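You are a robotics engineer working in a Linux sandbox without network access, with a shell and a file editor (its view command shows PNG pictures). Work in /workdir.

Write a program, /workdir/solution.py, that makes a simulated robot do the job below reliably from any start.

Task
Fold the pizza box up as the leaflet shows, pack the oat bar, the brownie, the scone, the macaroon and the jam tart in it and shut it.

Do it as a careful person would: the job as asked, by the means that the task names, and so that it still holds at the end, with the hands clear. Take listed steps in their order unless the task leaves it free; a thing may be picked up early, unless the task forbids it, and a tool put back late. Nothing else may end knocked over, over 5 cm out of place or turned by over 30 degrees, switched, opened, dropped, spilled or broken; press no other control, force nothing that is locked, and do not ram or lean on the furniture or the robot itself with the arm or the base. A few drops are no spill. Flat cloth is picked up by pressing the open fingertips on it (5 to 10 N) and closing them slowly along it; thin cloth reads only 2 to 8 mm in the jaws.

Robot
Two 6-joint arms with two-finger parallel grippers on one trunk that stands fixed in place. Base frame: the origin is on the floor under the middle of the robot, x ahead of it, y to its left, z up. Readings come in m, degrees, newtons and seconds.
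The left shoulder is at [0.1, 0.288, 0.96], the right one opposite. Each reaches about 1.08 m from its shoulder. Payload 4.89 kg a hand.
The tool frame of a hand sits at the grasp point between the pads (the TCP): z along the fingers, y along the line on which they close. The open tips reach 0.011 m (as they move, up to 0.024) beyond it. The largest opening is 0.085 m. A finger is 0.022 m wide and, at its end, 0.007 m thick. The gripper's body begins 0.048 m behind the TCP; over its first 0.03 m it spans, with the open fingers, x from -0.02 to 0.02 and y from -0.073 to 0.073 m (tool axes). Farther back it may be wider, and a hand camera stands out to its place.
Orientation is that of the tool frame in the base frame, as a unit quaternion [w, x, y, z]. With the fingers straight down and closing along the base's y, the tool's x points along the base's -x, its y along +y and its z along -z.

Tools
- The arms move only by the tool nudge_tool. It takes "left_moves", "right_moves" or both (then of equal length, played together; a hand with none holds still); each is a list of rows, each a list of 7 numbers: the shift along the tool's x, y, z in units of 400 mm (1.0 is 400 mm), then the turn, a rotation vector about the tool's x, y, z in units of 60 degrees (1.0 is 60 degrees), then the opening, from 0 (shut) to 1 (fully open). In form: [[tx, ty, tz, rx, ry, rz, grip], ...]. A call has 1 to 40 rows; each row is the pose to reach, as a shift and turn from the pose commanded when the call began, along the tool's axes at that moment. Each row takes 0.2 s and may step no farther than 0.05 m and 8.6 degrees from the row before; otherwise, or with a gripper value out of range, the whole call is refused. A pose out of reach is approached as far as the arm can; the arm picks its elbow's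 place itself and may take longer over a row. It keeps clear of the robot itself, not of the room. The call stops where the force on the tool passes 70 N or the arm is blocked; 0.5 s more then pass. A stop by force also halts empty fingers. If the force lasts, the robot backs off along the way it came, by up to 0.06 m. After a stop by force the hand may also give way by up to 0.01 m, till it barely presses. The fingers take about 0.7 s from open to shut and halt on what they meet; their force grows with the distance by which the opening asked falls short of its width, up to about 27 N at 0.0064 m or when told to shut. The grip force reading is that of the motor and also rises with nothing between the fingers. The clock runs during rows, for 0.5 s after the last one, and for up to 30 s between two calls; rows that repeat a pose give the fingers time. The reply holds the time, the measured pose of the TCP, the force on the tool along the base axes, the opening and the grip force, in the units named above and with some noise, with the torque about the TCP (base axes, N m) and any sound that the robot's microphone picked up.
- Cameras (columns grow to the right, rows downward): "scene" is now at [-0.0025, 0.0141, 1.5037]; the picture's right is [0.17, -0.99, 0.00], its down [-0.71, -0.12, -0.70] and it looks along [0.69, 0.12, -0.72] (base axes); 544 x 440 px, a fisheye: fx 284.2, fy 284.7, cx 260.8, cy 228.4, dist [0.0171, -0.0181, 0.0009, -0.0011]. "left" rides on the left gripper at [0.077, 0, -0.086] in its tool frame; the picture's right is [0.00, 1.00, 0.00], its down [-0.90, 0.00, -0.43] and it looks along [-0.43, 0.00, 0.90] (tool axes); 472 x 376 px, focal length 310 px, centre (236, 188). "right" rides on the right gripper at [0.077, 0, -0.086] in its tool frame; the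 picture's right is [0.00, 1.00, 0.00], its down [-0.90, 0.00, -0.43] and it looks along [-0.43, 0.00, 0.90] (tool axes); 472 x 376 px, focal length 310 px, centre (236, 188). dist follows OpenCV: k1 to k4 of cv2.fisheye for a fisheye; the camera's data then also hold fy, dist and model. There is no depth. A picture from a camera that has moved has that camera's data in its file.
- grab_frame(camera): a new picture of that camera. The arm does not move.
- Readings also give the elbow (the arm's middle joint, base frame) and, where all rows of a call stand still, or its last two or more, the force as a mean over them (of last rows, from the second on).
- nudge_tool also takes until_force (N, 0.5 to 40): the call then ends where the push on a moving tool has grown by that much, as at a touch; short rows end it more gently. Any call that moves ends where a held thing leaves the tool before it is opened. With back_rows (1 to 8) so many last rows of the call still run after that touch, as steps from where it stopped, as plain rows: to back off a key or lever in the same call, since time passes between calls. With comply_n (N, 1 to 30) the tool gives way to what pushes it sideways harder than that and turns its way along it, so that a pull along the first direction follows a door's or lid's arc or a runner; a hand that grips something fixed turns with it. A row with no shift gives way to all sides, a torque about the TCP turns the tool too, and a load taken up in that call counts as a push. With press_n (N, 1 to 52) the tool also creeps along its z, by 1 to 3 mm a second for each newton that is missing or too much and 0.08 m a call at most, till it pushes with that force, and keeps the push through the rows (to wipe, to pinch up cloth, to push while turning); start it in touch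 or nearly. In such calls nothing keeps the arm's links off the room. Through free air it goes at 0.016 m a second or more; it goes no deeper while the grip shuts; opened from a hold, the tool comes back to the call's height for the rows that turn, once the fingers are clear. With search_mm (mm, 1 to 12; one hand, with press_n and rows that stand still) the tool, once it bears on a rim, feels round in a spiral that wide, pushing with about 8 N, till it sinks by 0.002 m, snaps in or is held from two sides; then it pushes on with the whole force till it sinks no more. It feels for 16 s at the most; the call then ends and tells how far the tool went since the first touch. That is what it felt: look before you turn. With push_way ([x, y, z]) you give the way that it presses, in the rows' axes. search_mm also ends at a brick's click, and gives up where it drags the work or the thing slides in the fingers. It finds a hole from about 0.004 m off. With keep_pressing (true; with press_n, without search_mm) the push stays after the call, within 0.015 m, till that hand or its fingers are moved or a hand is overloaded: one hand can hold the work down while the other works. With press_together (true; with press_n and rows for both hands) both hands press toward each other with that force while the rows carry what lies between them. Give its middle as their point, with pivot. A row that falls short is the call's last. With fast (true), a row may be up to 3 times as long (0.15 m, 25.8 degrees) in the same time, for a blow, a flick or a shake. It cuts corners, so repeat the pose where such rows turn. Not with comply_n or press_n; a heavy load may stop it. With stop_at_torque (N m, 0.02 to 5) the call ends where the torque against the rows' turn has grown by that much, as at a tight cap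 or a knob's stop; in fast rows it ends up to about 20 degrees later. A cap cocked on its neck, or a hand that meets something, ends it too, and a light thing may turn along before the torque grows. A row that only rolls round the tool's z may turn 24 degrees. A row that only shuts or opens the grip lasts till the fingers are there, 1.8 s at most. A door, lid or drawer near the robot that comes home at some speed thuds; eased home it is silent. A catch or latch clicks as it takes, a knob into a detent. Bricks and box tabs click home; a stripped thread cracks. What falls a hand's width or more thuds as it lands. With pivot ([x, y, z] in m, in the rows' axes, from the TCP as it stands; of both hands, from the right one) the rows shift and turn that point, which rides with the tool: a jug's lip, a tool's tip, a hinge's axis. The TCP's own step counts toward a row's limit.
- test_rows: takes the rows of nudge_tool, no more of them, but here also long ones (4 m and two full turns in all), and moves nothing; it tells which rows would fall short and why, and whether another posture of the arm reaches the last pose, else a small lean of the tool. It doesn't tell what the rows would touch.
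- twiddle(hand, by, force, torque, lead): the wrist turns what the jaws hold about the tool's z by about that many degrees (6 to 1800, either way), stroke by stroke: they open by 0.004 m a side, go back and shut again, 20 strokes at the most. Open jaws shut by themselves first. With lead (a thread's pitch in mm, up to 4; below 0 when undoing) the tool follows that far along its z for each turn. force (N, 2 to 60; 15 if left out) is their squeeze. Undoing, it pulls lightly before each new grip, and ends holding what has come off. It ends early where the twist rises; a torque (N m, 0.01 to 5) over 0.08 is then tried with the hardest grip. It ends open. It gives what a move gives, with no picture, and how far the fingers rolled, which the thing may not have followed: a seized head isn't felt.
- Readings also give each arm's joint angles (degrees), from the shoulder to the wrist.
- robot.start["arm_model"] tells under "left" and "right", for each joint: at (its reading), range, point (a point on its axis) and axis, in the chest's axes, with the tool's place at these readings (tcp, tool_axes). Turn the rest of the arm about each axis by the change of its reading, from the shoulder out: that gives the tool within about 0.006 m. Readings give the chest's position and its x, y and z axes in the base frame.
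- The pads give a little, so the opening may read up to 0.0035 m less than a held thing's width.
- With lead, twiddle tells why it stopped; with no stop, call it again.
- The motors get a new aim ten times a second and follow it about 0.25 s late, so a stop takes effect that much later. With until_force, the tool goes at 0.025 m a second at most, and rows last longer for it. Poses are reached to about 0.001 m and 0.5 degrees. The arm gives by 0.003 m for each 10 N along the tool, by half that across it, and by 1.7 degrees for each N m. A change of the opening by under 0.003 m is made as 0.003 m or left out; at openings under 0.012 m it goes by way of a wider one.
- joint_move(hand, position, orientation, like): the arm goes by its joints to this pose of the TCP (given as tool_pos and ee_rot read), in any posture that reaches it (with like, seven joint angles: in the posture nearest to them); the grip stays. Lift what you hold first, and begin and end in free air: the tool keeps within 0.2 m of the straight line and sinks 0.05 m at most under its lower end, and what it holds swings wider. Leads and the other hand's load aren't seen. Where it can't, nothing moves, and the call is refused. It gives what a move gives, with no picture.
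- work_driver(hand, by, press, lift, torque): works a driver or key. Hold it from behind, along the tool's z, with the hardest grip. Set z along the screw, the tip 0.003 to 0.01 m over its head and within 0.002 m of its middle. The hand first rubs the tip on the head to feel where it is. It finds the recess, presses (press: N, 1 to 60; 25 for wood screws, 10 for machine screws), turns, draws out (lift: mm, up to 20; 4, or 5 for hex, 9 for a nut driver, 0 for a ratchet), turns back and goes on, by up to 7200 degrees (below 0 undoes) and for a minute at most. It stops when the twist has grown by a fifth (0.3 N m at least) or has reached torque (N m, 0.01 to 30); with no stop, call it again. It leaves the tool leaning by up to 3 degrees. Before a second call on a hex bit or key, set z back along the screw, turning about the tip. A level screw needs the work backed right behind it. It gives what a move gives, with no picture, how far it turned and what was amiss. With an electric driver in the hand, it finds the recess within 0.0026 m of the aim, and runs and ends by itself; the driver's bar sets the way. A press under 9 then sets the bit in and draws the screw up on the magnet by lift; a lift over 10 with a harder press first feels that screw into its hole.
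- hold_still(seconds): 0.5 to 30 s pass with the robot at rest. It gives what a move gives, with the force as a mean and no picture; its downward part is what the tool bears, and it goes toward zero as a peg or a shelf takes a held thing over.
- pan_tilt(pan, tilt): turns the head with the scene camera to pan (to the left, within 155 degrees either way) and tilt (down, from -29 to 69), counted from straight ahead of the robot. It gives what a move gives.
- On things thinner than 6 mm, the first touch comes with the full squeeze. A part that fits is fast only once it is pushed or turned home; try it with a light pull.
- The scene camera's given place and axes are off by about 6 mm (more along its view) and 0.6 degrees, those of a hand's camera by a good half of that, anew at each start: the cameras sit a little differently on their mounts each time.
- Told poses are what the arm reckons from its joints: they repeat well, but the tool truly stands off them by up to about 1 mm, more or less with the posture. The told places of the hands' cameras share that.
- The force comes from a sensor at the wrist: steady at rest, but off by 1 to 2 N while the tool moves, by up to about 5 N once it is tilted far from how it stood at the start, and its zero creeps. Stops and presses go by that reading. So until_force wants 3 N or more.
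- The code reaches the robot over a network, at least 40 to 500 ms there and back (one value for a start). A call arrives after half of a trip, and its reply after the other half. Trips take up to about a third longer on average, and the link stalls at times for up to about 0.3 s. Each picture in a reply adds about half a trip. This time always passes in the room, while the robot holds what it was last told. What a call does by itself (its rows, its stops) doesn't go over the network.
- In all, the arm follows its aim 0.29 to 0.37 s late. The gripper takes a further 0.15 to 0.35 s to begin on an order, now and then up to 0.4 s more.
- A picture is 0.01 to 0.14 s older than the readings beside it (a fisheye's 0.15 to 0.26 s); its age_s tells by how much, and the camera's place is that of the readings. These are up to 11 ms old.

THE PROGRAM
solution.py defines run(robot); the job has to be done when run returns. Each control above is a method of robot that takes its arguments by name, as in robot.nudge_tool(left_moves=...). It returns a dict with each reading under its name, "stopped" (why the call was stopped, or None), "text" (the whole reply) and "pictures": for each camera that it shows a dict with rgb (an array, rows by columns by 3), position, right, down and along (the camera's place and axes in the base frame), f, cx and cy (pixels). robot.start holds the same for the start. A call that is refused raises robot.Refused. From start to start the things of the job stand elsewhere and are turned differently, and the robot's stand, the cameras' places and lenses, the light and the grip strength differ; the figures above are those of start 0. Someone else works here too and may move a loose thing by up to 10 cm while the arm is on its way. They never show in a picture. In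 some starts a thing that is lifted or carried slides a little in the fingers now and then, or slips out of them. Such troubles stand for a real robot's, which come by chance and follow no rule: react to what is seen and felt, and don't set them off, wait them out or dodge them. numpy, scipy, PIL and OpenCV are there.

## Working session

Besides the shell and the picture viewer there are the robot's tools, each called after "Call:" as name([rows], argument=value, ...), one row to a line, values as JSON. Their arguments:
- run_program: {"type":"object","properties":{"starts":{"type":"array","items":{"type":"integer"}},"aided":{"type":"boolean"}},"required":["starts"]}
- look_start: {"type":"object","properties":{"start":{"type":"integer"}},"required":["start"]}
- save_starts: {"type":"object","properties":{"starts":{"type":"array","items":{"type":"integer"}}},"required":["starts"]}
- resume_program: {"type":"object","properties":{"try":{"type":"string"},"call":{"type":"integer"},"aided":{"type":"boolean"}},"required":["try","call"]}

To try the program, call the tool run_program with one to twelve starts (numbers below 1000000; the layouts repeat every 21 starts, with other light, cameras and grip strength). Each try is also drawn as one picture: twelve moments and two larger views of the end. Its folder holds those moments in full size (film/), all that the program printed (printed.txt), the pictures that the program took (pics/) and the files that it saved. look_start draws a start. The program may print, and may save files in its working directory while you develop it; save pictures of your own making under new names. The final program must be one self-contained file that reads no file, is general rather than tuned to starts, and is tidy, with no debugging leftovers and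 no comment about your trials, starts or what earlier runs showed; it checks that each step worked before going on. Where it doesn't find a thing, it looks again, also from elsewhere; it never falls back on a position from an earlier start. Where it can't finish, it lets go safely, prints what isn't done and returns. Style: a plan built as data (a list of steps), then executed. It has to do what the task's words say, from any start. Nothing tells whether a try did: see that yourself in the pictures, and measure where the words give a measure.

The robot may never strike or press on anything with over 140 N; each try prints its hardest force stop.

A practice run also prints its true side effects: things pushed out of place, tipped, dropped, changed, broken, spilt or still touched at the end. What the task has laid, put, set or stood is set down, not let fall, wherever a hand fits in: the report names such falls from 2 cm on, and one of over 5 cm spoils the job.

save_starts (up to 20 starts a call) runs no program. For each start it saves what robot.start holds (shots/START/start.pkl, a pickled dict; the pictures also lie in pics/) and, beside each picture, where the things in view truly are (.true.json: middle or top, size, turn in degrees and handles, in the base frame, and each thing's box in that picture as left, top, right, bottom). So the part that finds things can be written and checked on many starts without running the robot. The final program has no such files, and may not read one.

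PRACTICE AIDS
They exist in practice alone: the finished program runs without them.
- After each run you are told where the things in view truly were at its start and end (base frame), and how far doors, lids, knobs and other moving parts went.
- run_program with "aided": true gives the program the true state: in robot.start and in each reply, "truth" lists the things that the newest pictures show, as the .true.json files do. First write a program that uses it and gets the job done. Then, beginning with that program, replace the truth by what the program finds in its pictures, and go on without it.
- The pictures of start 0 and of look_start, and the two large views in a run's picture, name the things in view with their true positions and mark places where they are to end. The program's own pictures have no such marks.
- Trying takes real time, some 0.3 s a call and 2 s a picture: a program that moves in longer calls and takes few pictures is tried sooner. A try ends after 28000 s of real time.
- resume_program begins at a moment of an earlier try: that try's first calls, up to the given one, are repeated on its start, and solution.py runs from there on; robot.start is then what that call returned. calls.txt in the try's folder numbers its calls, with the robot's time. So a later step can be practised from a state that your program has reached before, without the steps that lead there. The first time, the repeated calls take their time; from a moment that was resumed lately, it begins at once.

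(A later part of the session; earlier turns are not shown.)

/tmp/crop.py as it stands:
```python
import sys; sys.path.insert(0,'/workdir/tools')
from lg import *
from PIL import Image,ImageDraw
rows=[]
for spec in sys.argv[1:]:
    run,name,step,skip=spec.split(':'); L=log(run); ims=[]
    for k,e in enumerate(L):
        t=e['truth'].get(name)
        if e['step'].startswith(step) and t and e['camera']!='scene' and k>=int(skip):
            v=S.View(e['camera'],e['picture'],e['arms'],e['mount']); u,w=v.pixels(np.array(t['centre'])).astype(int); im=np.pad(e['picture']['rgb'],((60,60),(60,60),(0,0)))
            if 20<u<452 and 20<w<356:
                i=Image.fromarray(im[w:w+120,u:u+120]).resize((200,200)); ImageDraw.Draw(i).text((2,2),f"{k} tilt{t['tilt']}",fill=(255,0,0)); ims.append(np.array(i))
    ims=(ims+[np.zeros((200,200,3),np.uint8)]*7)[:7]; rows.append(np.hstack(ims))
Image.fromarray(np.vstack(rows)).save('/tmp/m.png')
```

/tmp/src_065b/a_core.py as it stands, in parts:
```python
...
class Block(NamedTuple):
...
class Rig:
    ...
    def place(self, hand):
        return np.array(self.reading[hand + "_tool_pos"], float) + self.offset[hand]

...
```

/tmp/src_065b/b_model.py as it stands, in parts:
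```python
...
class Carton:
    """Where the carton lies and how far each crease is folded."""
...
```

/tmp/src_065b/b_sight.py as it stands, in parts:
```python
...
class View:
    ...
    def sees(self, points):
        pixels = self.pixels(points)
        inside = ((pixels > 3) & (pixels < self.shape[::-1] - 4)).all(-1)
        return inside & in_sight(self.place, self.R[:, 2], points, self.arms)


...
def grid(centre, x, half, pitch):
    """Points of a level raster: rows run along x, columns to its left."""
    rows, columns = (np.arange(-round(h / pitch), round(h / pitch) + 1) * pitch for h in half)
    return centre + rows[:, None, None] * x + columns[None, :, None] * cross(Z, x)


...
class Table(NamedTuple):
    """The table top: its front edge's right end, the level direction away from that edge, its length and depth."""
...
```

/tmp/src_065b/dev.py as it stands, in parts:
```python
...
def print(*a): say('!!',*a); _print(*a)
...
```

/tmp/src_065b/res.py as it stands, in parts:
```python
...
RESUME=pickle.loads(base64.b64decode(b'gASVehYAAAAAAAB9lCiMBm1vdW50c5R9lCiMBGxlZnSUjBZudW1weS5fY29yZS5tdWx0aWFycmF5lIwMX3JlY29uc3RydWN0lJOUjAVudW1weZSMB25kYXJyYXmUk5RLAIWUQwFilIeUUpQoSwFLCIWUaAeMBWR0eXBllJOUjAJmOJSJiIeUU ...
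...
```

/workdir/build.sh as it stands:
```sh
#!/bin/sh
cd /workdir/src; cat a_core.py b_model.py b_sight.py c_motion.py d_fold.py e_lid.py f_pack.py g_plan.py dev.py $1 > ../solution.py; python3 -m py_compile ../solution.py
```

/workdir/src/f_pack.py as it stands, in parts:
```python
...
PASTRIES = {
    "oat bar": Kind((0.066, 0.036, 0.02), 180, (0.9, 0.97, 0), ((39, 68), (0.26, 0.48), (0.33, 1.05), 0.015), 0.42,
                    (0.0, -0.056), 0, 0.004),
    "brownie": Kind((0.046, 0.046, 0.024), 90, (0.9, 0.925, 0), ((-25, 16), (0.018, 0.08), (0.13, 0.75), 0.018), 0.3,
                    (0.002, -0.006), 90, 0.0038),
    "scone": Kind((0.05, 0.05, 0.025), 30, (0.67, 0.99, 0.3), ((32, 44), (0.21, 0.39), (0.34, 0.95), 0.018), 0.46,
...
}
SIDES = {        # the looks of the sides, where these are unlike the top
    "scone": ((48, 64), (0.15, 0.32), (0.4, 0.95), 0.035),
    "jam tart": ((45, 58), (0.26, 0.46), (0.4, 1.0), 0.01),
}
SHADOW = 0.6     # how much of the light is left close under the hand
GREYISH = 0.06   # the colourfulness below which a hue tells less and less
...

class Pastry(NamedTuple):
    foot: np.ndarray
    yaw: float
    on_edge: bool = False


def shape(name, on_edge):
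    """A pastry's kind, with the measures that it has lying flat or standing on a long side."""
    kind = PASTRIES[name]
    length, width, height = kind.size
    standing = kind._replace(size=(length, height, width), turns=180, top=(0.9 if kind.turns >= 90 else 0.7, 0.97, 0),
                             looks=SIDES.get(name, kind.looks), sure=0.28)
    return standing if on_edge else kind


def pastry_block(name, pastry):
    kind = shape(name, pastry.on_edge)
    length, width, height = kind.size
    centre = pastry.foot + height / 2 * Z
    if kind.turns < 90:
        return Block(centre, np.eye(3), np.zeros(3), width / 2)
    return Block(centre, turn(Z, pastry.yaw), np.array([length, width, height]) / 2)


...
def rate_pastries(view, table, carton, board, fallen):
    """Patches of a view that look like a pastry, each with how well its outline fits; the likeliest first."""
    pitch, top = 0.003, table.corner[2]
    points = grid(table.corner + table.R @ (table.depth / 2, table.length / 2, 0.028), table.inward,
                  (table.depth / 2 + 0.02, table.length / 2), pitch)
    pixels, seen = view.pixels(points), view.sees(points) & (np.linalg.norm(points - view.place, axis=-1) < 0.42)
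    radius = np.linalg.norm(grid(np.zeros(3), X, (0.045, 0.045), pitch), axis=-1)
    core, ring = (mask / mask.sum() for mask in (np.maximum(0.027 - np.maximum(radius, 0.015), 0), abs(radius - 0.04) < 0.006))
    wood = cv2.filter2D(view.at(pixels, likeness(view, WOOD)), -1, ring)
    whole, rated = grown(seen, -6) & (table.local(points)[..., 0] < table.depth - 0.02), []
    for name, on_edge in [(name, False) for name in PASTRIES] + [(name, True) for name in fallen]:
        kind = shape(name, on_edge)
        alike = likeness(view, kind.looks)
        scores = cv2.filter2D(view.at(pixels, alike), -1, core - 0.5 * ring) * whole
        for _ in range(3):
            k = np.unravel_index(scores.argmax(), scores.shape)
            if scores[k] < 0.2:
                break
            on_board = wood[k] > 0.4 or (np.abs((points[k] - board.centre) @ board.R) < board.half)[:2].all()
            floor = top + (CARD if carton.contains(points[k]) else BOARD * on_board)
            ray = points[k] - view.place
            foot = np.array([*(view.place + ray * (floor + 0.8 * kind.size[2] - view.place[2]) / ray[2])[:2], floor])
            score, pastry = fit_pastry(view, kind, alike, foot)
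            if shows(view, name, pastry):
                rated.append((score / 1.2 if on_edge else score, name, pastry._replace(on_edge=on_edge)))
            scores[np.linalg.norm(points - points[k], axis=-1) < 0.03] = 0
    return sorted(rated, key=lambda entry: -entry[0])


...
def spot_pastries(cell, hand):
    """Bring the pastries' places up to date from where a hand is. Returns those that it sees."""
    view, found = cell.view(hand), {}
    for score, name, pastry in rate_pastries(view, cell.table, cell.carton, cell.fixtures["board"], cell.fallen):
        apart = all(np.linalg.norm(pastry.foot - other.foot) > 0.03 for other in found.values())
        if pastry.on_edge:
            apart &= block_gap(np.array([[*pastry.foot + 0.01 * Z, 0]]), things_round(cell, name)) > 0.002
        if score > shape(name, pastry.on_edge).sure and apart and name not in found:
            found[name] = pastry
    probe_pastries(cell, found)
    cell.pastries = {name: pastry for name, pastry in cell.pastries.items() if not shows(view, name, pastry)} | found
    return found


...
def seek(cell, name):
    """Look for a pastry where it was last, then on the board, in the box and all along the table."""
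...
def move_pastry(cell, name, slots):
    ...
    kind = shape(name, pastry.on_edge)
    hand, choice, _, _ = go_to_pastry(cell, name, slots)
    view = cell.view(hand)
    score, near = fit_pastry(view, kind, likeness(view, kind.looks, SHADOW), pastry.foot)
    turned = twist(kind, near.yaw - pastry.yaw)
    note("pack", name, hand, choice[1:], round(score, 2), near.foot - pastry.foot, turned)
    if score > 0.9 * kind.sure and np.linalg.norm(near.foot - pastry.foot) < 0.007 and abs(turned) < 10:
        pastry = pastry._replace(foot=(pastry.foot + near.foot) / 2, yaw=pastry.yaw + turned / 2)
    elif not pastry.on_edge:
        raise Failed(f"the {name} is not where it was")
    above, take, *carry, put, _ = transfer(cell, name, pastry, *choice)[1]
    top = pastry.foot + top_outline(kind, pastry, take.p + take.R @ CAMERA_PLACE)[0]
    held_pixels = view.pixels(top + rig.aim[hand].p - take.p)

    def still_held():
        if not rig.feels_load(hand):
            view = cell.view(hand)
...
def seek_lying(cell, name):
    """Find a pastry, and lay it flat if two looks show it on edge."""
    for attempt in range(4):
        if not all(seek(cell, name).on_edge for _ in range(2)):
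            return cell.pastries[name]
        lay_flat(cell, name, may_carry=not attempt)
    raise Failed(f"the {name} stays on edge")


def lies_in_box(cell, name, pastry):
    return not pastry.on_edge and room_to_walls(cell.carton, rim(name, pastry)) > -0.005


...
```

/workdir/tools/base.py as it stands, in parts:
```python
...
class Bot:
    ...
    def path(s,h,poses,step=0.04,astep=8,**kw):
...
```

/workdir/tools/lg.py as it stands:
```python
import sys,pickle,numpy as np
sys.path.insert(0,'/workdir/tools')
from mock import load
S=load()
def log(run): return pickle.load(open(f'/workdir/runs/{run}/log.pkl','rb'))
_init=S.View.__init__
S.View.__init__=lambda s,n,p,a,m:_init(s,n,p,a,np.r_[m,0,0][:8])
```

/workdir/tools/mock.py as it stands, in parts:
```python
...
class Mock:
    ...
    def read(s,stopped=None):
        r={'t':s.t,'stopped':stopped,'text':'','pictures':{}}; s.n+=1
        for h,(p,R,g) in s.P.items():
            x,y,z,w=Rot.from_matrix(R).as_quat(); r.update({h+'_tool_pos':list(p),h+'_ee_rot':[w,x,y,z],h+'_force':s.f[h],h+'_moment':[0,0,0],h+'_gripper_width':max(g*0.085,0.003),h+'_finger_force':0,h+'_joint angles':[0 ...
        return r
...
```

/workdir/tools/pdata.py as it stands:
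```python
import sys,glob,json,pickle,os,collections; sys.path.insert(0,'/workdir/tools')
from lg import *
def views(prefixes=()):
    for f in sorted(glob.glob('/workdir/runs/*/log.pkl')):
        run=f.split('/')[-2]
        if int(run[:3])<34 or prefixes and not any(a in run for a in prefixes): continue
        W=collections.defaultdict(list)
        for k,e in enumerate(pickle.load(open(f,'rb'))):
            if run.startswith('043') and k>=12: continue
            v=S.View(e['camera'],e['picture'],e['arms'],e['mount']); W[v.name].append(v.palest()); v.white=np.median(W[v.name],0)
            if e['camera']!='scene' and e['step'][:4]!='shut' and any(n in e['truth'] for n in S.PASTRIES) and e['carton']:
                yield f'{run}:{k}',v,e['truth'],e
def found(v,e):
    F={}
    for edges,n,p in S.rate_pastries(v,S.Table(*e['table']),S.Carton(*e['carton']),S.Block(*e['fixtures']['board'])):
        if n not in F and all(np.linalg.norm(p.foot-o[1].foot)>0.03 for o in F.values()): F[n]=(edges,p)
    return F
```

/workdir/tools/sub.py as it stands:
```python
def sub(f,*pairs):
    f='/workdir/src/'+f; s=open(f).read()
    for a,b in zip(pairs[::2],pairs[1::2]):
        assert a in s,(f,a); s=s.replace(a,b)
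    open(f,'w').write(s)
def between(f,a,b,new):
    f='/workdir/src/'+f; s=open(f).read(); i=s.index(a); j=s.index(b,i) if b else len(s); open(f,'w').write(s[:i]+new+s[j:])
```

```bash
cd /workdir && grep -h "# face\|# room\|# tip\|# pack\|^==\|!!" runs/066_start3{60,65,66,69,71}/trace.txt | cut -c1-170; python3 /tmp/crop.py "066_start360:scone:lay scone:0" "066_start363:scone:lay scone:0" "066_start369:scone:lay scone:0" "066_start369:jam tart:lay jam:0"; cat /tmp/b1.py
```

```text
== find the blank
== stand scone
!!    truth scone [[0.847, -0.145, 0.763], 157.0, 0]
== lay scone
!! seen Pastry(foot=array([ 0.85634256, -0.09124611,  0.74956326]), yaw=np.float64(152.0), on_edge=True)
!!    truth scone [[0.845, -0.103, 0.761], -151.0, 173]
   # face 1 [[56.0, 52.0, 44.0], [56.0, 53.0, 46.0], [59.0, 59.0, 49.0]]
   # face -1 [[59.0, 60.0, 61.0], [60.0, 62.0, 63.0], [62.0, 60.0, 62.0]]
   # room [1] [0.027906046068475993, 0.0067570679556778306]
   # tip scone right Pastry(foot=array([ 0.85287616, -0.09177736,  0.74956326]), yaw=np.float64(-4.0), on_edge=True)
   # face 1 [[59.0, 59.0, 58.0], [60.0, 59.0, 60.0], [60.0, 62.0, 60.0]]
   # face -1 [[48.0, 47.0, 45.0], [52.0, 49.0, 48.0], [54.0, 52.0, 49.0]]
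   # room [-1] [-0.015318236344027122, 0.034140298910787084]
   # tip scone right Pastry(foot=array([ 0.857411  , -0.09127007,  0.74956326]), yaw=np.float64(147.0), on_edge=True)
   # face 1 [[58.0, 59.0, 59.0], [60.0, 60.0, 60.0], [60.0, 60.0, 62.0]]
   # face -1 [[49.0, 47.0, 46.0], [50.0, 49.0, 49.0], [53.0, 52.0, 51.0]]
   # room [-1] [-0.015654432221727254, 0.03414664348428322]
   # tip scone right Pastry(foot=array([ 0.85738434, -0.0918045 ,  0.74956326]), yaw=np.float64(146.0), on_edge=True)
   # face 1 [[57.0, 59.0, 58.0], [60.0, 60.0, 60.0], [60.0, 60.0, 60.0]]
   # face -1 [[49.0, 47.0, 49.0], [52.0, 48.0, 48.0], [54.0, 53.0, 50.0]]
   # room [-1] [-0.015062144422206056, 0.03393311416146074]
   # tip scone right Pastry(foot=array([ 0.85684444, -0.09130407,  0.74956326]), yaw=np.float64(147.0), on_edge=True)
!! lay scone failed the scone stays on edge
== stand jam tart
!!    truth jam tart [[0.965, -0.015, 0.76], 47.0, 0]
!! stand_up jam tart failed it is out of reach
== lay jam tart
!! seen Pastry(foot=array([ 0.96524692, -0.01476309,  0.74956326]), yaw=np.float64(0.0), on_edge=False)
!!    truth jam tart [[0.965, -0.015, 0.76], 47.0, 0]
!! then Pastry(foot=array([ 0.9655314 , -0.01423146,  0.74956326]), yaw=np.float64(0.0), on_edge=False)
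!!    truth jam tart [[0.965, -0.015, 0.76], 47.0, 0]
!! The box is folded, packed and shut.
== find the blank
== stand scone
!!    truth scone [[0.954, 0.492, 0.763], -22.0, 0]
!! stand_up scone failed it is out of reach
== lay scone
!! seen Pastry(foot=array([0.95336524, 0.49103834, 0.74972925]), yaw=np.float64(0.0), on_edge=False)
!!    truth scone [[0.954, 0.492, 0.763], -22.0, 0]
!! then Pastry(foot=array([0.95345703, 0.49152844, 0.74972925]), yaw=np.float64(0.0), on_edge=False)
!!    truth scone [[0.954, 0.492, 0.763], -22.0, 0]
== stand jam tart
!!    truth jam tart [[0.837, 0.36, 0.76], -132.0, 0]
== lay jam tart
!! seen Pastry(foot=array([0.83254044, 0.36103305, 0.74972925]), yaw=np.float64(60.0), on_edge=True)
!!    truth jam tart [[0.832, 0.363, 0.773], -113.0, 85]
   # face 1 [[3.0, 2.0, 2.0], [3.0, 2.0, 2.0], [2.0, 3.0, 2.0]]
   # face -1 [[42.0, 41.0, 43.0], [43.0, 42.0, 42.0], [42.0, 41.0, 41.0]]
   # room [1] [0.0405881881385581, 0.008265729308813717]
   # tip jam tart left Pastry(foot=array([0.83263363, 0.36055044, 0.74972925]), yaw=np.float64(59.0), on_edge=True)
!! then Pastry(foot=array([0.8591366 , 0.34888743, 0.74972925]), yaw=np.float64(0.0), on_edge=False)
!!    truth jam tart [[0.86, 0.349, 0.76], -73.0, 0]
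!! The box is folded, packed and shut.
== find the blank
== stand scone
!!    truth scone [[0.936, 0.448, 0.763], -7.0, 0]
!! stand_up scone failed it is out of reach
== lay scone
!! seen Pastry(foot=array([0.93559597, 0.44626554, 0.74963044]), yaw=np.float64(0.0), on_edge=False)
!!    truth scone [[0.936, 0.448, 0.763], -7.0, 0]
!! then Pastry(foot=array([0.93615389, 0.44674275, 0.74963044]), yaw=np.float64(0.0), on_edge=False)
!!    truth scone [[0.936, 0.448, 0.763], -7.0, 0]
== stand jam tart
!!    truth jam tart [[0.857, 0.29, 0.76], -117.0, 0]
== lay jam tart
!! seen Pastry(foot=array([0.85133178, 0.29137928, 0.74963044]), yaw=np.float64(57.0), on_edge=True)
!!    truth jam tart [[0.85, 0.294, 0.773], -110.0, 85]
   # face 1 [[3.0, 2.0, 3.0], [3.0, 3.0, 3.0], [2.0, 3.0, 3.0]]
   # face -1 [[42.0, 43.0, 45.0], [44.0, 42.0, 43.0], [43.0, 42.0, 43.0]]
   # room [1] [0.04913735696013357, 1.2447788134774956e-05]
   # tip jam tart left Pastry(foot=array([0.85143956, 0.29117498, 0.74963044]), yaw=np.float64(57.0), on_edge=True)
!! then Pastry(foot=array([0.87784643, 0.27829232, 0.74963044]), yaw=np.float64(0.0), on_edge=False)
!!    truth jam tart [[0.877, 0.279, 0.76], -57.0, 0]
!! The box is folded, packed and shut.
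== find the blank
== stand scone
!!    truth scone [[0.665, 0.398, 0.763], 130.0, 0]
== lay scone
!! seen Pastry(foot=array([0.67183107, 0.39789818, 0.75006338]), yaw=np.float64(92.0), on_edge=True)
!!    truth scone [[0.672, 0.398, 0.774], 91.0, 94]
   # face 1 [[58.0, 56.0, 56.0], [60.0, 60.0, 60.0], [58.0, 59.0, 60.0]]
   # face -1 [[36.0, 36.0, 36.0], [36.0, 36.0, 36.0], [37.0, 37.0, 35.0]]
   # room [-1] [-0.009630239125043225, 0.03211361029373578]
   # tip scone left Pastry(foot=array([0.67148938, 0.39828932, 0.75006338]), yaw=np.float64(92.0), on_edge=True)
!! then Pastry(foot=array([0.63528115, 0.3999205 , 0.75006338]), yaw=np.float64(0.0), on_edge=False)
!!    truth scone [[0.633, 0.399, 0.763], 124.0, 0]
== stand jam tart
!!    truth jam tart [[0.83, 0.458, 0.76], 20.0, 0]
== lay jam tart
!! seen Pastry(foot=array([0.82768265, 0.45624057, 0.75006338]), yaw=np.float64(145.0), on_edge=True)
!!    truth jam tart [[0.825, 0.455, 0.773], 151.0, 85]
   # face 1 [[2.0, 0.0, 0.0], [1.0, 1.0, 1.0], [2.0, 1.0, 1.0]]
   # face -1 [[31.0, 31.0, 32.0], [33.0, 33.0, 35.0], [34.0, 36.0, 38.0]]
   # room [1] [0.06061507783596958, 0.011912505542531426]
   # tip jam tart left Pastry(foot=array([0.82790983, 0.45641704, 0.75006338]), yaw=np.float64(144.0), on_edge=True)
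!! then Pastry(foot=array([0.84034058, 0.48158303, 0.75006338]), yaw=np.float64(0.0), on_edge=False)
!!    truth jam tart [[0.841, 0.481, 0.76], 176.0, 0]
!! The box is folded, packed and shut.
== find the blank
== stand scone
!!    truth scone [[0.897, -0.19, 0.763], 1.0, 0]
== lay scone
!! seen Pastry(foot=array([ 0.89489564, -0.18911184,  0.75026483]), yaw=np.float64(0.0), on_edge=False)
!!    truth scone [[0.896, -0.189, 0.763], -1.0, 0]
!! then Pastry(foot=array([ 0.8955794 , -0.18869287,  0.75026483]), yaw=np.float64(0.0), on_edge=False)
!!    truth scone [[0.896, -0.189, 0.763], -1.0, 0]
== stand jam tart
!!    truth jam tart [[0.841, -0.356, 0.76], -109.0, 0]
== lay jam tart
!! seen Pastry(foot=array([ 0.83579505, -0.3541268 ,  0.75026483]), yaw=np.float64(0.0), on_edge=True)
!!    truth jam tart [[0.836, -0.354, 0.773], -2.0, 85]
   # face 1 [[-0.0, 1.0, 1.0], [-0.0, 1.0, 0.0], [1.0, 0.0, 2.0]]
   # face -1 [[43.0, 44.0, 42.0], [46.0, 43.0, 45.0], [44.0, 43.0, 44.0]]
   # room [1] [0.05854645888835347, 0.01246297758890444]
   # tip jam tart right Pastry(foot=array([ 0.83584981, -0.35404652,  0.75026483]), yaw=np.float64(1.0), on_edge=True)
!! then Pastry(foot=array([ 0.83473443, -0.3851162 ,  0.75026483]), yaw=np.float64(0.0), on_edge=False)
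!!    truth jam tart [[0.836, -0.385, 0.76], -27.0, 0]
!! The box is folded, packed and shut.
import sys; sys.path.insert(0,'/workdir/tools')
from pdata import *
np.set_printoptions(precision=3,suppress=True,linewidth=200)
name=sys.argv[1]
for tag,v,T,e in views(sys.argv[2:]):
    t=T.get(name)
    if not t or not e['step'].startswith(('pack','see')): continue
    p=np.array([*t['centre'][:2],t['foot_top_z'][0]]); d=np.linalg.norm(p-v.place); k=S.PASTRIES[name]
    if p[2]<0.756 and 0.24<d<0.42 and v.sees(S.grid(p+[0,0,0.015],S.X,(0.03,0.03),0.03)).all():
        ring=S.top_outline(k,S.Pastry(p,t['yaw']),v.place)[0]; px=v.pixels(p+ring)[None]; L=v.at(px,v.looks)[0]; L[:,1:3]=np.exp(L[:,1:3])
        alike=S.likeness(v,k.looks); s,_=S.fit_pastry(v,k,alike,p)
        print(tag,v.name[0],'white',v.white.round(),'rgb',np.median(v.at(px)[0],0).round(),'hue',np.percentile(L[:,0],(20,50,80)).round(),'col',np.percentile(L[:,1],(20,50,80)),'br %.2f gr %.3f'%(np.median(L[:,2]),np.median(L[:,3])),'alike %.2f score %.2f'%(v.at(px,alike).mean(),s))
```

View /tmp/m.png

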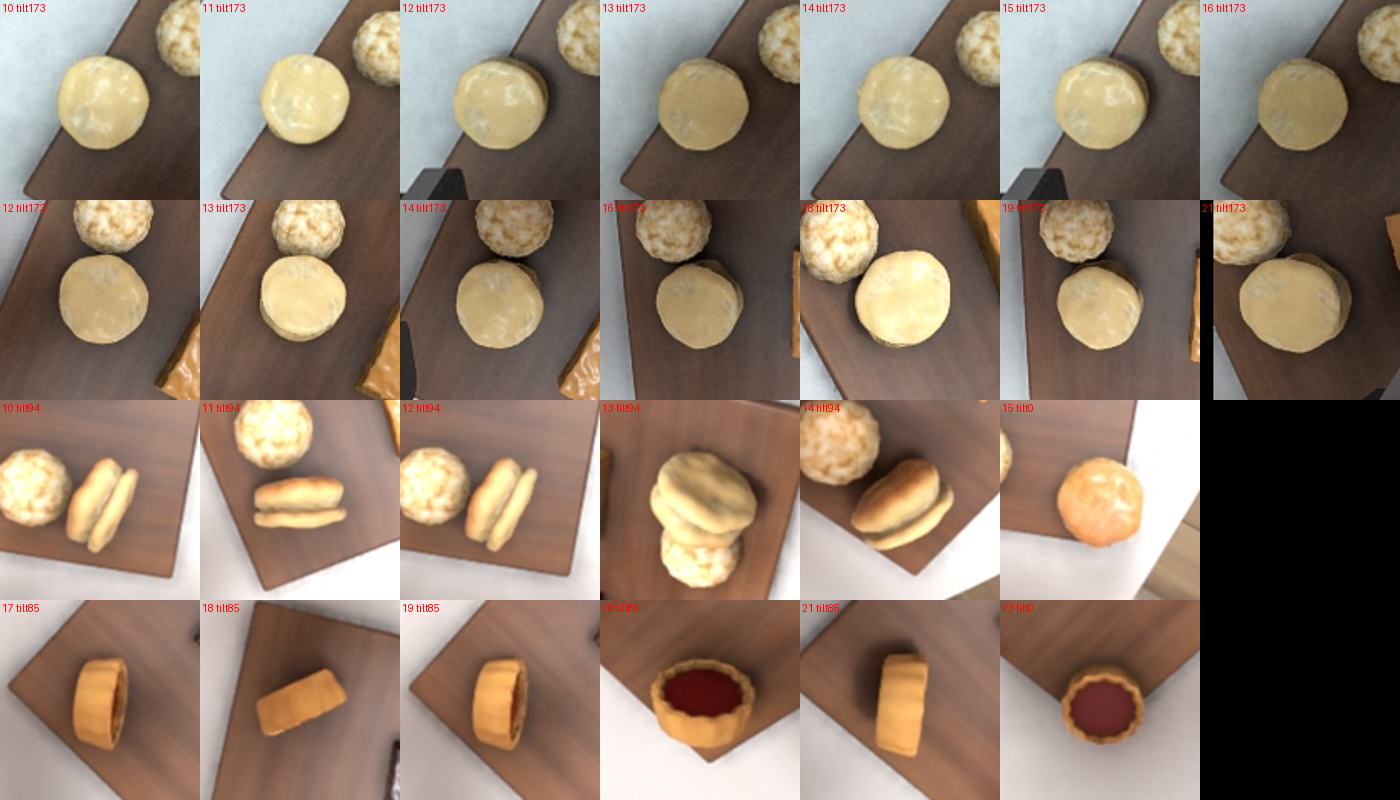

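```bash
cd /workdir && python3 - <<'E'
import sys,re; sys.path.insert(0,'tools')
from sub import *
s=open('src/f_pack.py').read()
a=s.index('class Pastry('); b=s.index('def pastry_block')
s=s[:a]+'''class Pastry(NamedTuple):
    foot: np.ndarray
    yaw: float
    tilt: int = 0


def shape(name, tilt):
    """A pastry's kind, with the measures and looks that it has upright, standing on a long side or upside down."""
    kind = PASTRIES[name]
    length, width, height = kind.size
    fallen = kind._replace(top=(0.9 if kind.turns >= 90 else 0.7, 0.97, 0), looks=SIDES.get(name, kind.looks), sure=0.4)
    return {0: kind, ON_EDGE: fallen._replace(size=(length, height, width), turns=180, sure=0.28), UPSIDE_DOWN: fallen}[tilt]


'''+s[b:]
s=s.replace('shape(name, pastry.on_edge)','shape(name, pastry.tilt)')
open('src/f_pack.py','w').write(s)
sub('f_pack.py',
'''# the looks of the sides, where these are unlike the top''','''# the looks of the sides and the base, where these are unlike the top''',
'((48, 64), (0.15, 0.32), (0.4, 0.95), 0.035)','((48, 64), (0.15, 0.32), (0.4, 1.05), 0.012)',
'((45, 58), (0.26, 0.46), (0.4, 1.0), 0.01)','((42, 58), (0.26, 0.46), (0.4, 1.05), 0.008)',
'SHADOW = 0.6 ','ON_EDGE, UPSIDE_DOWN = 90, 180\nSHADOW = 0.6 ',
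'''    for name, on_edge in [(name, False) for name in PASTRIES] + [(name, True) for name in fallen]:
        kind = shape(name, on_edge)
''','''    for name, tilt in [*itertools.product(PASTRIES, [0]), *itertools.product(fallen, [ON_EDGE]),
                       *((name, UPSIDE_DOWN) for name in fallen if name in SIDES)]:
        kind = shape(name, tilt)
''',
'rated.append((score / 1.2 if on_edge else score, name, pastry._replace(on_edge=on_edge)))','rated.append((score / 1.2 if tilt else score, name, pastry._replace(tilt=tilt)))',
'        if pastry.on_edge:\n','        if pastry.tilt:\n',
'    elif not pastry.on_edge:','    elif pastry.tilt != ON_EDGE:',
'seek(cell, name).on_edge for','seek(cell, name).tilt == ON_EDGE for',
'return not pastry.on_edge and','return pastry.tilt != ON_EDGE and',
'''each with how well its outline fits; the likeliest first."""''','''each with how well its outline fits; the likeliest first.
    Those that have fallen may lie any way up."""''')
E
grep -n on_edge src/*.py; ./build.sh; cat > /tmp/ev2.py <<'E'
import sys,os,time; sys.path.insert(0,'/workdir/tools')
from pdata import *
class C: pass
out=collections.defaultdict(list)
step=int(os.environ.get('STEP',1))
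for i,(tag,v,T,e) in enumerate(views(sys.argv[1:])):
    if i%step or v.place[2]<0.98 or e['step'].startswith('find'): continue
    c=C(); c.view=lambda h:v; c.table=S.Table(*e['table']); c.carton=S.Carton(*e['carton']); c.fixtures={'board':S.Block(*e['fixtures']['board'])}
    c.pastries={k:S.Pastry(*p[:2],0) for k,p in e['pastries'].items()}; c.packed=e['packed']; c.T=T
    for nm in S.PASTRIES:
        t=T.get(nm)
        if e['step'].endswith(nm):
            c.fallen={nm:0}; F=S.spot_pastries(c,v.name)
            for n in S.PASTRIES:
                t=T.get(n); p=F.get(n)
                vis=t and t['centre'][2]<0.79 and v.sees(S.grid(np.array(t['centre']),S.X,(0.035,0.035),0.035)).all() and np.linalg.norm(t['centre']-v.place)<0.38
                true=t and round(t['tilt']/90)*90
                if p is None:
                    if vis and n==nm: out[n,true,'missed'].append(tag)
                elif not t or np.linalg.norm((p.foot-t['centre'])[:2])>0.015: out[n,true,f'FALSE {p.tilt}'].append(tag)
                elif n==nm: out[n,true,p.tilt].append(tag)
for k in sorted(out,key=str): print(k,len(out[k]),out[k][:4] if k[1]!=k[2] else '')
E
(python3 /tmp/ev2.py 066_ 063_start360 064_ > /tmp/o1 &  python3 /tmp/ev2.py 065_start446 065_start422 065_start433 065_start438 > /tmp/o2 & python3 /tmp/ev2.py 065_start444 065_start45 065_start461 >/tmp/o3 & wait); tail -n 40 /tmp/o1 /tmp/o2 /tmp/o3; nproc
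```

```text
==> /tmp/o1 <==
('brownie', 0, 0) 11 
('brownie', 180, 0) 1 ['064_start365:12']
('brownie', 90, 90) 8 
('jam tart', 0, 0) 14 
('jam tart', 90, 'missed') 5 ['066_start365:13', '066_start365:14', '066_start365:16', '066_start366:14']
('jam tart', 90, 90) 14 
('oat bar', 0, 0) 14 
('oat bar', 90, 90) 2 
('scone', 0, 0) 13 
('scone', 0, 90) 1 ['066_start369:15']
('scone', 180, 'FALSE 90') 3 ['066_start363:22', '066_start363:23', '066_start363:25']
('scone', 180, 180) 35 
('scone', 90, 'FALSE 90') 5 ['063_start360:24', '063_start360:25', '063_start360:26', '063_start360:29']
('scone', 90, 'missed') 5 ['063_start360:17', '066_start369:10', '066_start369:11', '066_start369:12']
('scone', 90, 90) 4 

==> /tmp/o2 <==
('brownie', 0, 0) 17 
('jam tart', 0, 0) 10 
('jam tart', 90, 90) 22 
('macaroon', 0, 0) 10 
('macaroon', 0, 90) 2 ['065_start422:83', '065_start433:77']
('oat bar', 0, 0) 12 
('scone', 0, 'missed') 2 ['065_start433:70', '065_start438:75']
('scone', 0, 0) 10 

==> /tmp/o3 <==
('brownie', 0, 'FALSE 90') 1 ['065_start457:72']
('brownie', 0, 0) 38 
('jam tart', 0, 0) 15 
('macaroon', 0, 0) 12 
('macaroon', 0, 90) 3 ['065_start444:81', '065_start453:70', '065_start457:144']
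('oat bar', 0, 0) 15 
('scone', 0, 0) 15 
2
```

```bash
cd /workdir && cat > /tmp/ev4.py <<'E'
import sys,os,time; sys.path.insert(0,'/workdir/tools')
from pdata import *
nm=sys.argv[1]; tags=sys.argv[2:]
for tag,v,T,e in views({t.split(':')[0] for t in tags}):
    if tag in tags:
        R=S.rate_pastries(v,S.Table(*e['table']),S.Carton(*e['carton']),S.Block(*e['fixtures']['board']),[nm])
        near=lambda p:min(((round(float(np.linalg.norm((p.foot-t['centre'])[:2]))*1000),n[:4]) for n,t in T.items() if n in S.PASTRIES))
        print(tag,T.get(nm,{}).get('tilt'),list(e['pastries']),[(n[:4],p.tilt,round(float(s),2),near(p)) for s,n,p in R if s>0.24 and (n==nm or near(p)[1]==nm[:4])])
E
python3 /tmp/ev4.py scone 066_start369:{10,11,12,15} 066_start363:{22,23,25} 063_start360:{16,17,18,24,25,26,29} 065_start433:70 065_start438:75; python3 /tmp/ev4.py "jam tart" 066_start365:{12,13,14,15,16}; python3 /tmp/ev4.py brownie 065_start457:72
```

```text
063_start360:16 95 ['jam tart', 'scone', 'macaroon', 'oat bar', 'brownie'] [('scon', 90, 0.57, (4, 'scon')), ('scon', 90, 0.34, (2, 'maca')), ('scon', 0, 0.32, (10, 'oat ')), ('scon', 180, 0.31, (2, 'maca'))]
063_start360:17 95 ['jam tart', 'macaroon', 'oat bar', 'brownie'] [('scon', 180, 0.51, (4, 'maca')), ('scon', 90, 0.49, (12, 'maca')), ('scon', 0, 0.28, (10, 'oat ')), ('scon', 0, 0.27, (11, 'oat '))]
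063_start360:18 95 ['oat bar', 'macaroon', 'jam tart', 'brownie'] [('scon', 90, 0.56, (7, 'scon')), ('scon', 90, 0.34, (7, 'maca')), ('maca', 0, 0.31, (6, 'scon')), ('scon', 0, 0.3, (11, 'oat '))]
063_start360:24 95 ['jam tart', 'oat bar', 'macaroon', 'brownie'] [('scon', 90, 0.29, (238, 'scon')), ('scon', 90, 0.29, (183, 'scon')), ('scon', 0, 0.27, (11, 'oat ')), ('scon', 0, 0.27, (11, 'oat '))]
063_start360:25 95 ['jam tart', 'macaroon', 'brownie', 'oat bar'] [('scon', 90, 0.31, (119, 'scon')), ('scon', 90, 0.29, (179, 'scon')), ('scon', 180, 0.27, (184, 'scon'))]
063_start360:26 95 ['jam tart', 'macaroon', 'brownie', 'oat bar'] [('scon', 180, 0.31, (435, 'scon')), ('scon', 90, 0.31, (145, 'scon')), ('scon', 90, 0.3, (421, 'scon')), ('scon', 90, 0.29, (200, 'scon')), ('scon', 180, 0.27, (194, 'scon'))]
063_start360:29 95 ['jam tart', 'macaroon', 'brownie', 'oat bar'] [('scon', 90, 0.29, (513, 'scon')), ('scon', 90, 0.27, (321, 'scon'))]
065_start433:70 0 ['oat bar', 'brownie', 'jam tart', 'scone', 'macaroon'] [('scon', 0, 0.42, (1, 'scon')), ('scon', 0, 0.25, (7, 'oat ')), ('scon', 90, 0.24, (144, 'oat '))]
065_start438:75 0 ['oat bar', 'brownie', 'macaroon', 'scone', 'jam tart'] [('scon', 0, 0.43, (1, 'scon'))]
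066_start363:22 173 ['jam tart', 'macaroon', 'oat bar', 'brownie'] [('scon', 90, 0.29, (212, 'oat ')), ('scon', 90, 0.29, (285, 'oat ')), ('scon', 180, 0.29, (285, 'oat '))]
066_start363:23 173 ['jam tart', 'macaroon', 'oat bar', 'brownie'] [('scon', 90, 0.29, (179, 'oat '))]
066_start363:25 173 ['jam tart', 'macaroon', 'oat bar', 'brownie'] [('scon', 90, 0.29, (265, 'oat '))]
066_start369:10 94 ['macaroon', 'jam tart', 'oat bar', 'scone', 'brownie'] [('scon', 90, 0.5, (10, 'oat ')), ('maca', 0, 0.32, (8, 'scon'))]
066_start369:11 94 ['oat bar', 'jam tart', 'brownie', 'macaroon', 'scone'] [('maca', 0, 0.26, (8, 'scon'))]
066_start369:12 94 ['jam tart', 'brownie', 'oat bar', 'macaroon', 'scone'] [('scon', 90, 0.49, (6, 'oat ')), ('maca', 0, 0.32, (9, 'scon')), ('scon', 90, 0.26, (59, 'oat '))]
066_start369:15 0 ['oat bar', 'jam tart', 'macaroon', 'brownie', 'scone'] [('scon', 90, 0.47, (4, 'scon')), ('scon', 0, 0.47, (2, 'scon')), ('scon', 180, 0.45, (2, 'scon')), ('maca', 0, 0.34, (3, 'scon')), ('oat ', 0, 0.31, (11, 'scon'))]
066_start365:12 0 ['jam tart', 'brownie', 'oat bar', 'scone', 'macaroon'] [('jam ', 0, 0.72, (1, 'jam ')), ('jam ', 90, 0.46, (15, 'oat ')), ('jam ', 90, 0.3, (5, 'maca')), ('jam ', 180, 0.3, (7, 'oat '))]
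066_start365:13 85 ['oat bar', 'scone', 'macaroon', 'brownie', 'jam tart'] [('jam ', 90, 0.46, (17, 'oat ')), ('jam ', 90, 0.32, (5, 'maca')), ('jam ', 180, 0.3, (5, 'oat '))]
066_start365:14 85 ['oat bar', 'scone', 'macaroon', 'brownie'] [('jam ', 180, 0.42, (3, 'scon')), ('jam ', 90, 0.4, (24, 'scon')), ('jam ', 90, 0.39, (15, 'oat ')), ('jam ', 180, 0.34, (12, 'oat ')), ('jam ', 90, 0.33, (13, 'maca')), ('jam ', 180, 0.27, (3, 'maca'))]
066_start365:15 85 ['scone', 'oat bar', 'macaroon', 'brownie', 'jam tart'] [('jam ', 90, 0.56, (1, 'jam ')), ('jam ', 90, 0.45, (14, 'oat ')), ('jam ', 180, 0.29, (6, 'oat ')), ('jam ', 90, 0.26, (6, 'maca'))]
066_start365:16 85 ['scone', 'oat bar', 'macaroon', 'brownie', 'jam tart'] [('jam ', 180, 0.42, (3, 'scon')), ('jam ', 90, 0.41, (32, 'oat ')), ('jam ', 90, 0.39, (23, 'scon')), ('jam ', 180, 0.33, (12, 'oat ')), ('jam ', 90, 0.32, (13, 'maca')), ('jam ', 180, 0.26, (3, 'maca'))]
065_start457:72 0 ['jam tart', 'macaroon', 'scone', 'oat bar'] [('brow', 90, 0.3, (463, 'oat '))]
```

```bash
cd /workdir && python3 - <<'E'
import sys,re; sys.path.insert(0,'tools')
from sub import *
sub('f_pack.py',
'''    fallen = kind._replace(top=(0.9 if kind.turns >= 90 else 0.7, 0.97, 0), looks=SIDES.get(name, kind.looks), sure=0.4)
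    return {0: kind, ON_EDGE: fallen._replace(size=(length, height, width), turns=180, sure=0.28), UPSIDE_DOWN: fallen}[tilt]
''','''    if tilt and name in SIDES:
        kind = kind._replace(top=(0.7, 0.97, 0), looks=SIDES[name], sure=0.4)
    return kind._replace(size=(length, height, width), turns=180) if tilt == ON_EDGE else kind


def tilts(name):
    """The ways other than upright in which a pastry can be seen to lie after a fall. A dome rights itself."""
    return [ON_EDGE, UPSIDE_DOWN] if name in SIDES else [ON_EDGE] if PASTRIES[name].turns >= 90 else []
''',
'''    for name, tilt in [*itertools.product(PASTRIES, [0]), *itertools.product(fallen, [ON_EDGE]),
                       *((name, UPSIDE_DOWN) for name in fallen if name in SIDES)]:
''','''    for name, tilt in [(name, 0) for name in PASTRIES] + [(name, tilt) for name in fallen for tilt in tilts(name)]:
''',
'''        for _ in range(3):
            k = np.unravel_index(scores.argmax(), scores.shape)
            if scores[k] < 0.2:
''','''        for _ in range(8 if tilt else 3):
            k = np.unravel_index(scores.argmax(), scores.shape)
            if scores[k] < (0.12 if tilt else 0.2):
''',
'axis=-1) < 0.03] = 0','axis=-1) < (0.02 if tilt else 0.03)] = 0')
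E
./build.sh; (python3 /tmp/ev2.py 066_ 063_start360 064_ > /tmp/o1 &  python3 /tmp/ev2.py 065_start446 065_start422 065_start433 065_start438 065_start444 065_start45 > /tmp/o2 & wait); tail -n 40 /tmp/o1 /tmp/o2
```

```text
==> /tmp/o1 <==
('brownie', 0, 0) 11 
('brownie', 180, 0) 1 ['064_start365:12']
('brownie', 90, 90) 8 
('jam tart', 0, 0) 14 
('jam tart', 90, 90) 19 
('oat bar', 0, 0) 14 
('oat bar', 90, 90) 2 
('scone', 0, 0) 13 
('scone', 0, 90) 1 ['066_start369:15']
('scone', 180, 180) 35 
('scone', 90, 'FALSE 90') 1 ['066_start369:13']
('scone', 90, 'missed') 2 ['066_start369:11', '066_start369:12']
('scone', 90, 90) 8 

==> /tmp/o2 <==
('brownie', 0, 'FALSE 90') 1 ['065_start457:115']
('brownie', 0, 0) 52 
('jam tart', 0, 0) 22 
('jam tart', 90, 90) 22 
('macaroon', 0, 0) 24 
('oat bar', 0, 0) 24 
('scone', 0, 'missed') 2 ['065_start433:70', '065_start438:75']
('scone', 0, 0) 22 
```

```bash
cd /workdir && cat > /tmp/x446.py <<'E'
RESUME['call']=542; RESUME.pop('aim'); RESUME['fallen']={'jam tart':np.array([0.737,0.18,0.83])}; RESUME['pastries']['jam tart']=(np.array([0.737,0.1815,0.74]),0.0)
RESUME['pastries']={k:p[:2] for k,p in RESUME['pastries'].items()}
E
python3 tools/resume.py 065_start446 'pack the jam' 'see that' /tmp/x446.py; sed -n 540,544p runs/065_start446/calls.txt | cut -c1-100
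```

```text
try 065_start446 call 520
540 1271.3 s hold_still
541 1271.4 s grab_frame
542 1272.3 s nudge_tool
543 1276.3 s nudge_tool
544 1278.3 s nudge_tool
```

Call:
resume_program(try="065_start446", call=542, aided=true)

```text
start 446: the program ran to its end; ended at 1578 s after 137 calls; force stops 0; side effects: none; picture: runs/067_start446/film.png
truly, at the start (base frame, m): pizza box middle [0.785, 0.035, 0.741], turned -175.0 degrees; oat bar middle [0.769, 0.463, 0.76], turned 128.0 degrees; pizza box inside top [0.786, 0.033, 0.743], turned -175.0 degrees; brownie middle [0.836, 0.389, 0.762], turned 48.0 degrees; scone middle [0.805, 0.547, 0.763], turned 62.0 degrees; macaroon middle [0.866, 0.484, 0.763], turned -48.0 degrees; jam tart middle [0.924, 0.417, 0.76], turned -48.0 degrees; pizza box right side middle [0.669, 0.025, 0.741], turned to 0.0 degrees (shut 90.0, open 0.0); pizza box right back ear middle [0.68, -0.096, 0.741], turned to 0.0 degrees (shut 90.0, open 0.0); pizza box right front ear middle [0.658, 0.147, 0.741], turned to -0.0 degrees (shut 90.0, open 0.0); pizza box right lid wing middle [0.701, -0.215, 0.741], turned to 0.0 degrees (shut 90.0, open 0.0); pizza box back wall middle [0.796, -0.086, 0.741], turned to -0.0 degrees (shut 90.0, open 0.0); pizza box front wall middle [0.775, 0.156, 0.741], turned to -0.0 degrees (shut 90.0, open 0.0); pizza box wall top middle [0.772, 0.185, 0.741], turned to -0.0 degrees (shut 90.0, open 0.0); pizza box lid middle [0.807, -0.202, 0.741], turned to 0.0 degrees (shut 90.0, open 0.0); pizza box inner wall middle [0.77, 0.212, 0.741], turned to 0.0 degrees (shut 90.0, open 0.0)
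truly, at the end (base frame, m): pizza box middle [0.737, 0.148, 0.741], turned 176.0 degrees; oat bar middle [0.736, 0.092, 0.753], turned 177.0 degrees; pizza box inside top [0.737, 0.146, 0.743], turned 176.0 degrees; brownie middle [0.74, 0.14, 0.755], turned 87.0 degrees; scone middle [0.685, 0.153, 0.756], turned 119.0 degrees; macaroon middle [0.792, 0.148, 0.756], turned -81.0 degrees; jam tart middle [0.699, 0.213, 0.766], turned 144.0 degrees; pizza box wall top middle [0.742, 0.241, 0.792], turned to 89.8 degrees (shut 90.0, open 0.0); pizza box front wall middle [0.743, 0.245, 0.767], turned to 89.4 degrees (shut 90.0, open 0.0); pizza box inner wall middle [0.742, 0.238, 0.767], turned to 89.4 degrees (shut 90.0, open 0.0); pizza box right side middle [0.645, 0.154, 0.767], turned to 89.3 degrees (shut 90.0, open 0.0); pizza box left side middle [0.828, 0.142, 0.767], turned to 89.3 degrees (shut 90.0, open 0.0); serving board middle [0.834, 0.454, 0.745], turned 42.0 degrees; pizza box right back ear middle [0.667, 0.059, 0.767], turned to 90.6 degrees (shut 90.0, open 0.0); pizza box left back ear middle [0.795, 0.051, 0.767], turned to 89.9 degrees (shut 90.0, open 0.0); pizza box back wall middle [0.729, 0.031, 0.756], turned to 35.3 degrees (shut 90.0, open 0.0)
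truly, parts that move: pizza box right side turns from 90 (shut) to 0 (open) degrees: 0 at the start, 0 to 138.3 on the way, 89.3 at the end; pizza box right back ear turns from 90 (shut) to 0 (open) degrees: 0 at the start, -0.8 to 153 on the way, 90.6 at the end; pizza box right front ear turns from 90 (shut) to 0 (open) degrees: -0 at the start, -7.7 to 146.6 on the way, 89.6 at the end; pizza box right lid wing turns from 90 (shut) to 0 (open) degrees: 0 at the start, -2.4 to 156.5 on the way, 93.1 at the end; pizza box back wall turns from 90 (shut) to 0 (open) degrees: -0 at the start, -0.1 to 37.3 on the way, 35.3 at the end; pizza box front wall turns from 90 (shut) to 0 (open) degrees: -0 at the start, -0.2 to 92.9 on the way, 89.4 at the end; pizza box wall top turns from 90 (shut) to 0 (open) degrees: -0 at the start, -0.1 to 94.5 on the way, 89.8 at the end; pizza box lid turns from 90 (shut) to 0 (open) degrees: 0 at the start, -1.4 to 0.1 on the way, -1.4 at the end
pack the jam tart: the jam tart does not tip over freely
pack the jam tart: the jam tart does not tip over freely
pack the jam tart: the jam tart does not tip over freely
pack the jam tart: the jam tart does not tip over freely
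pack the jam tart: it is out of reach
Not done: pack the jam tart; see that all five are in the box; shut the lid; take the hands away
```

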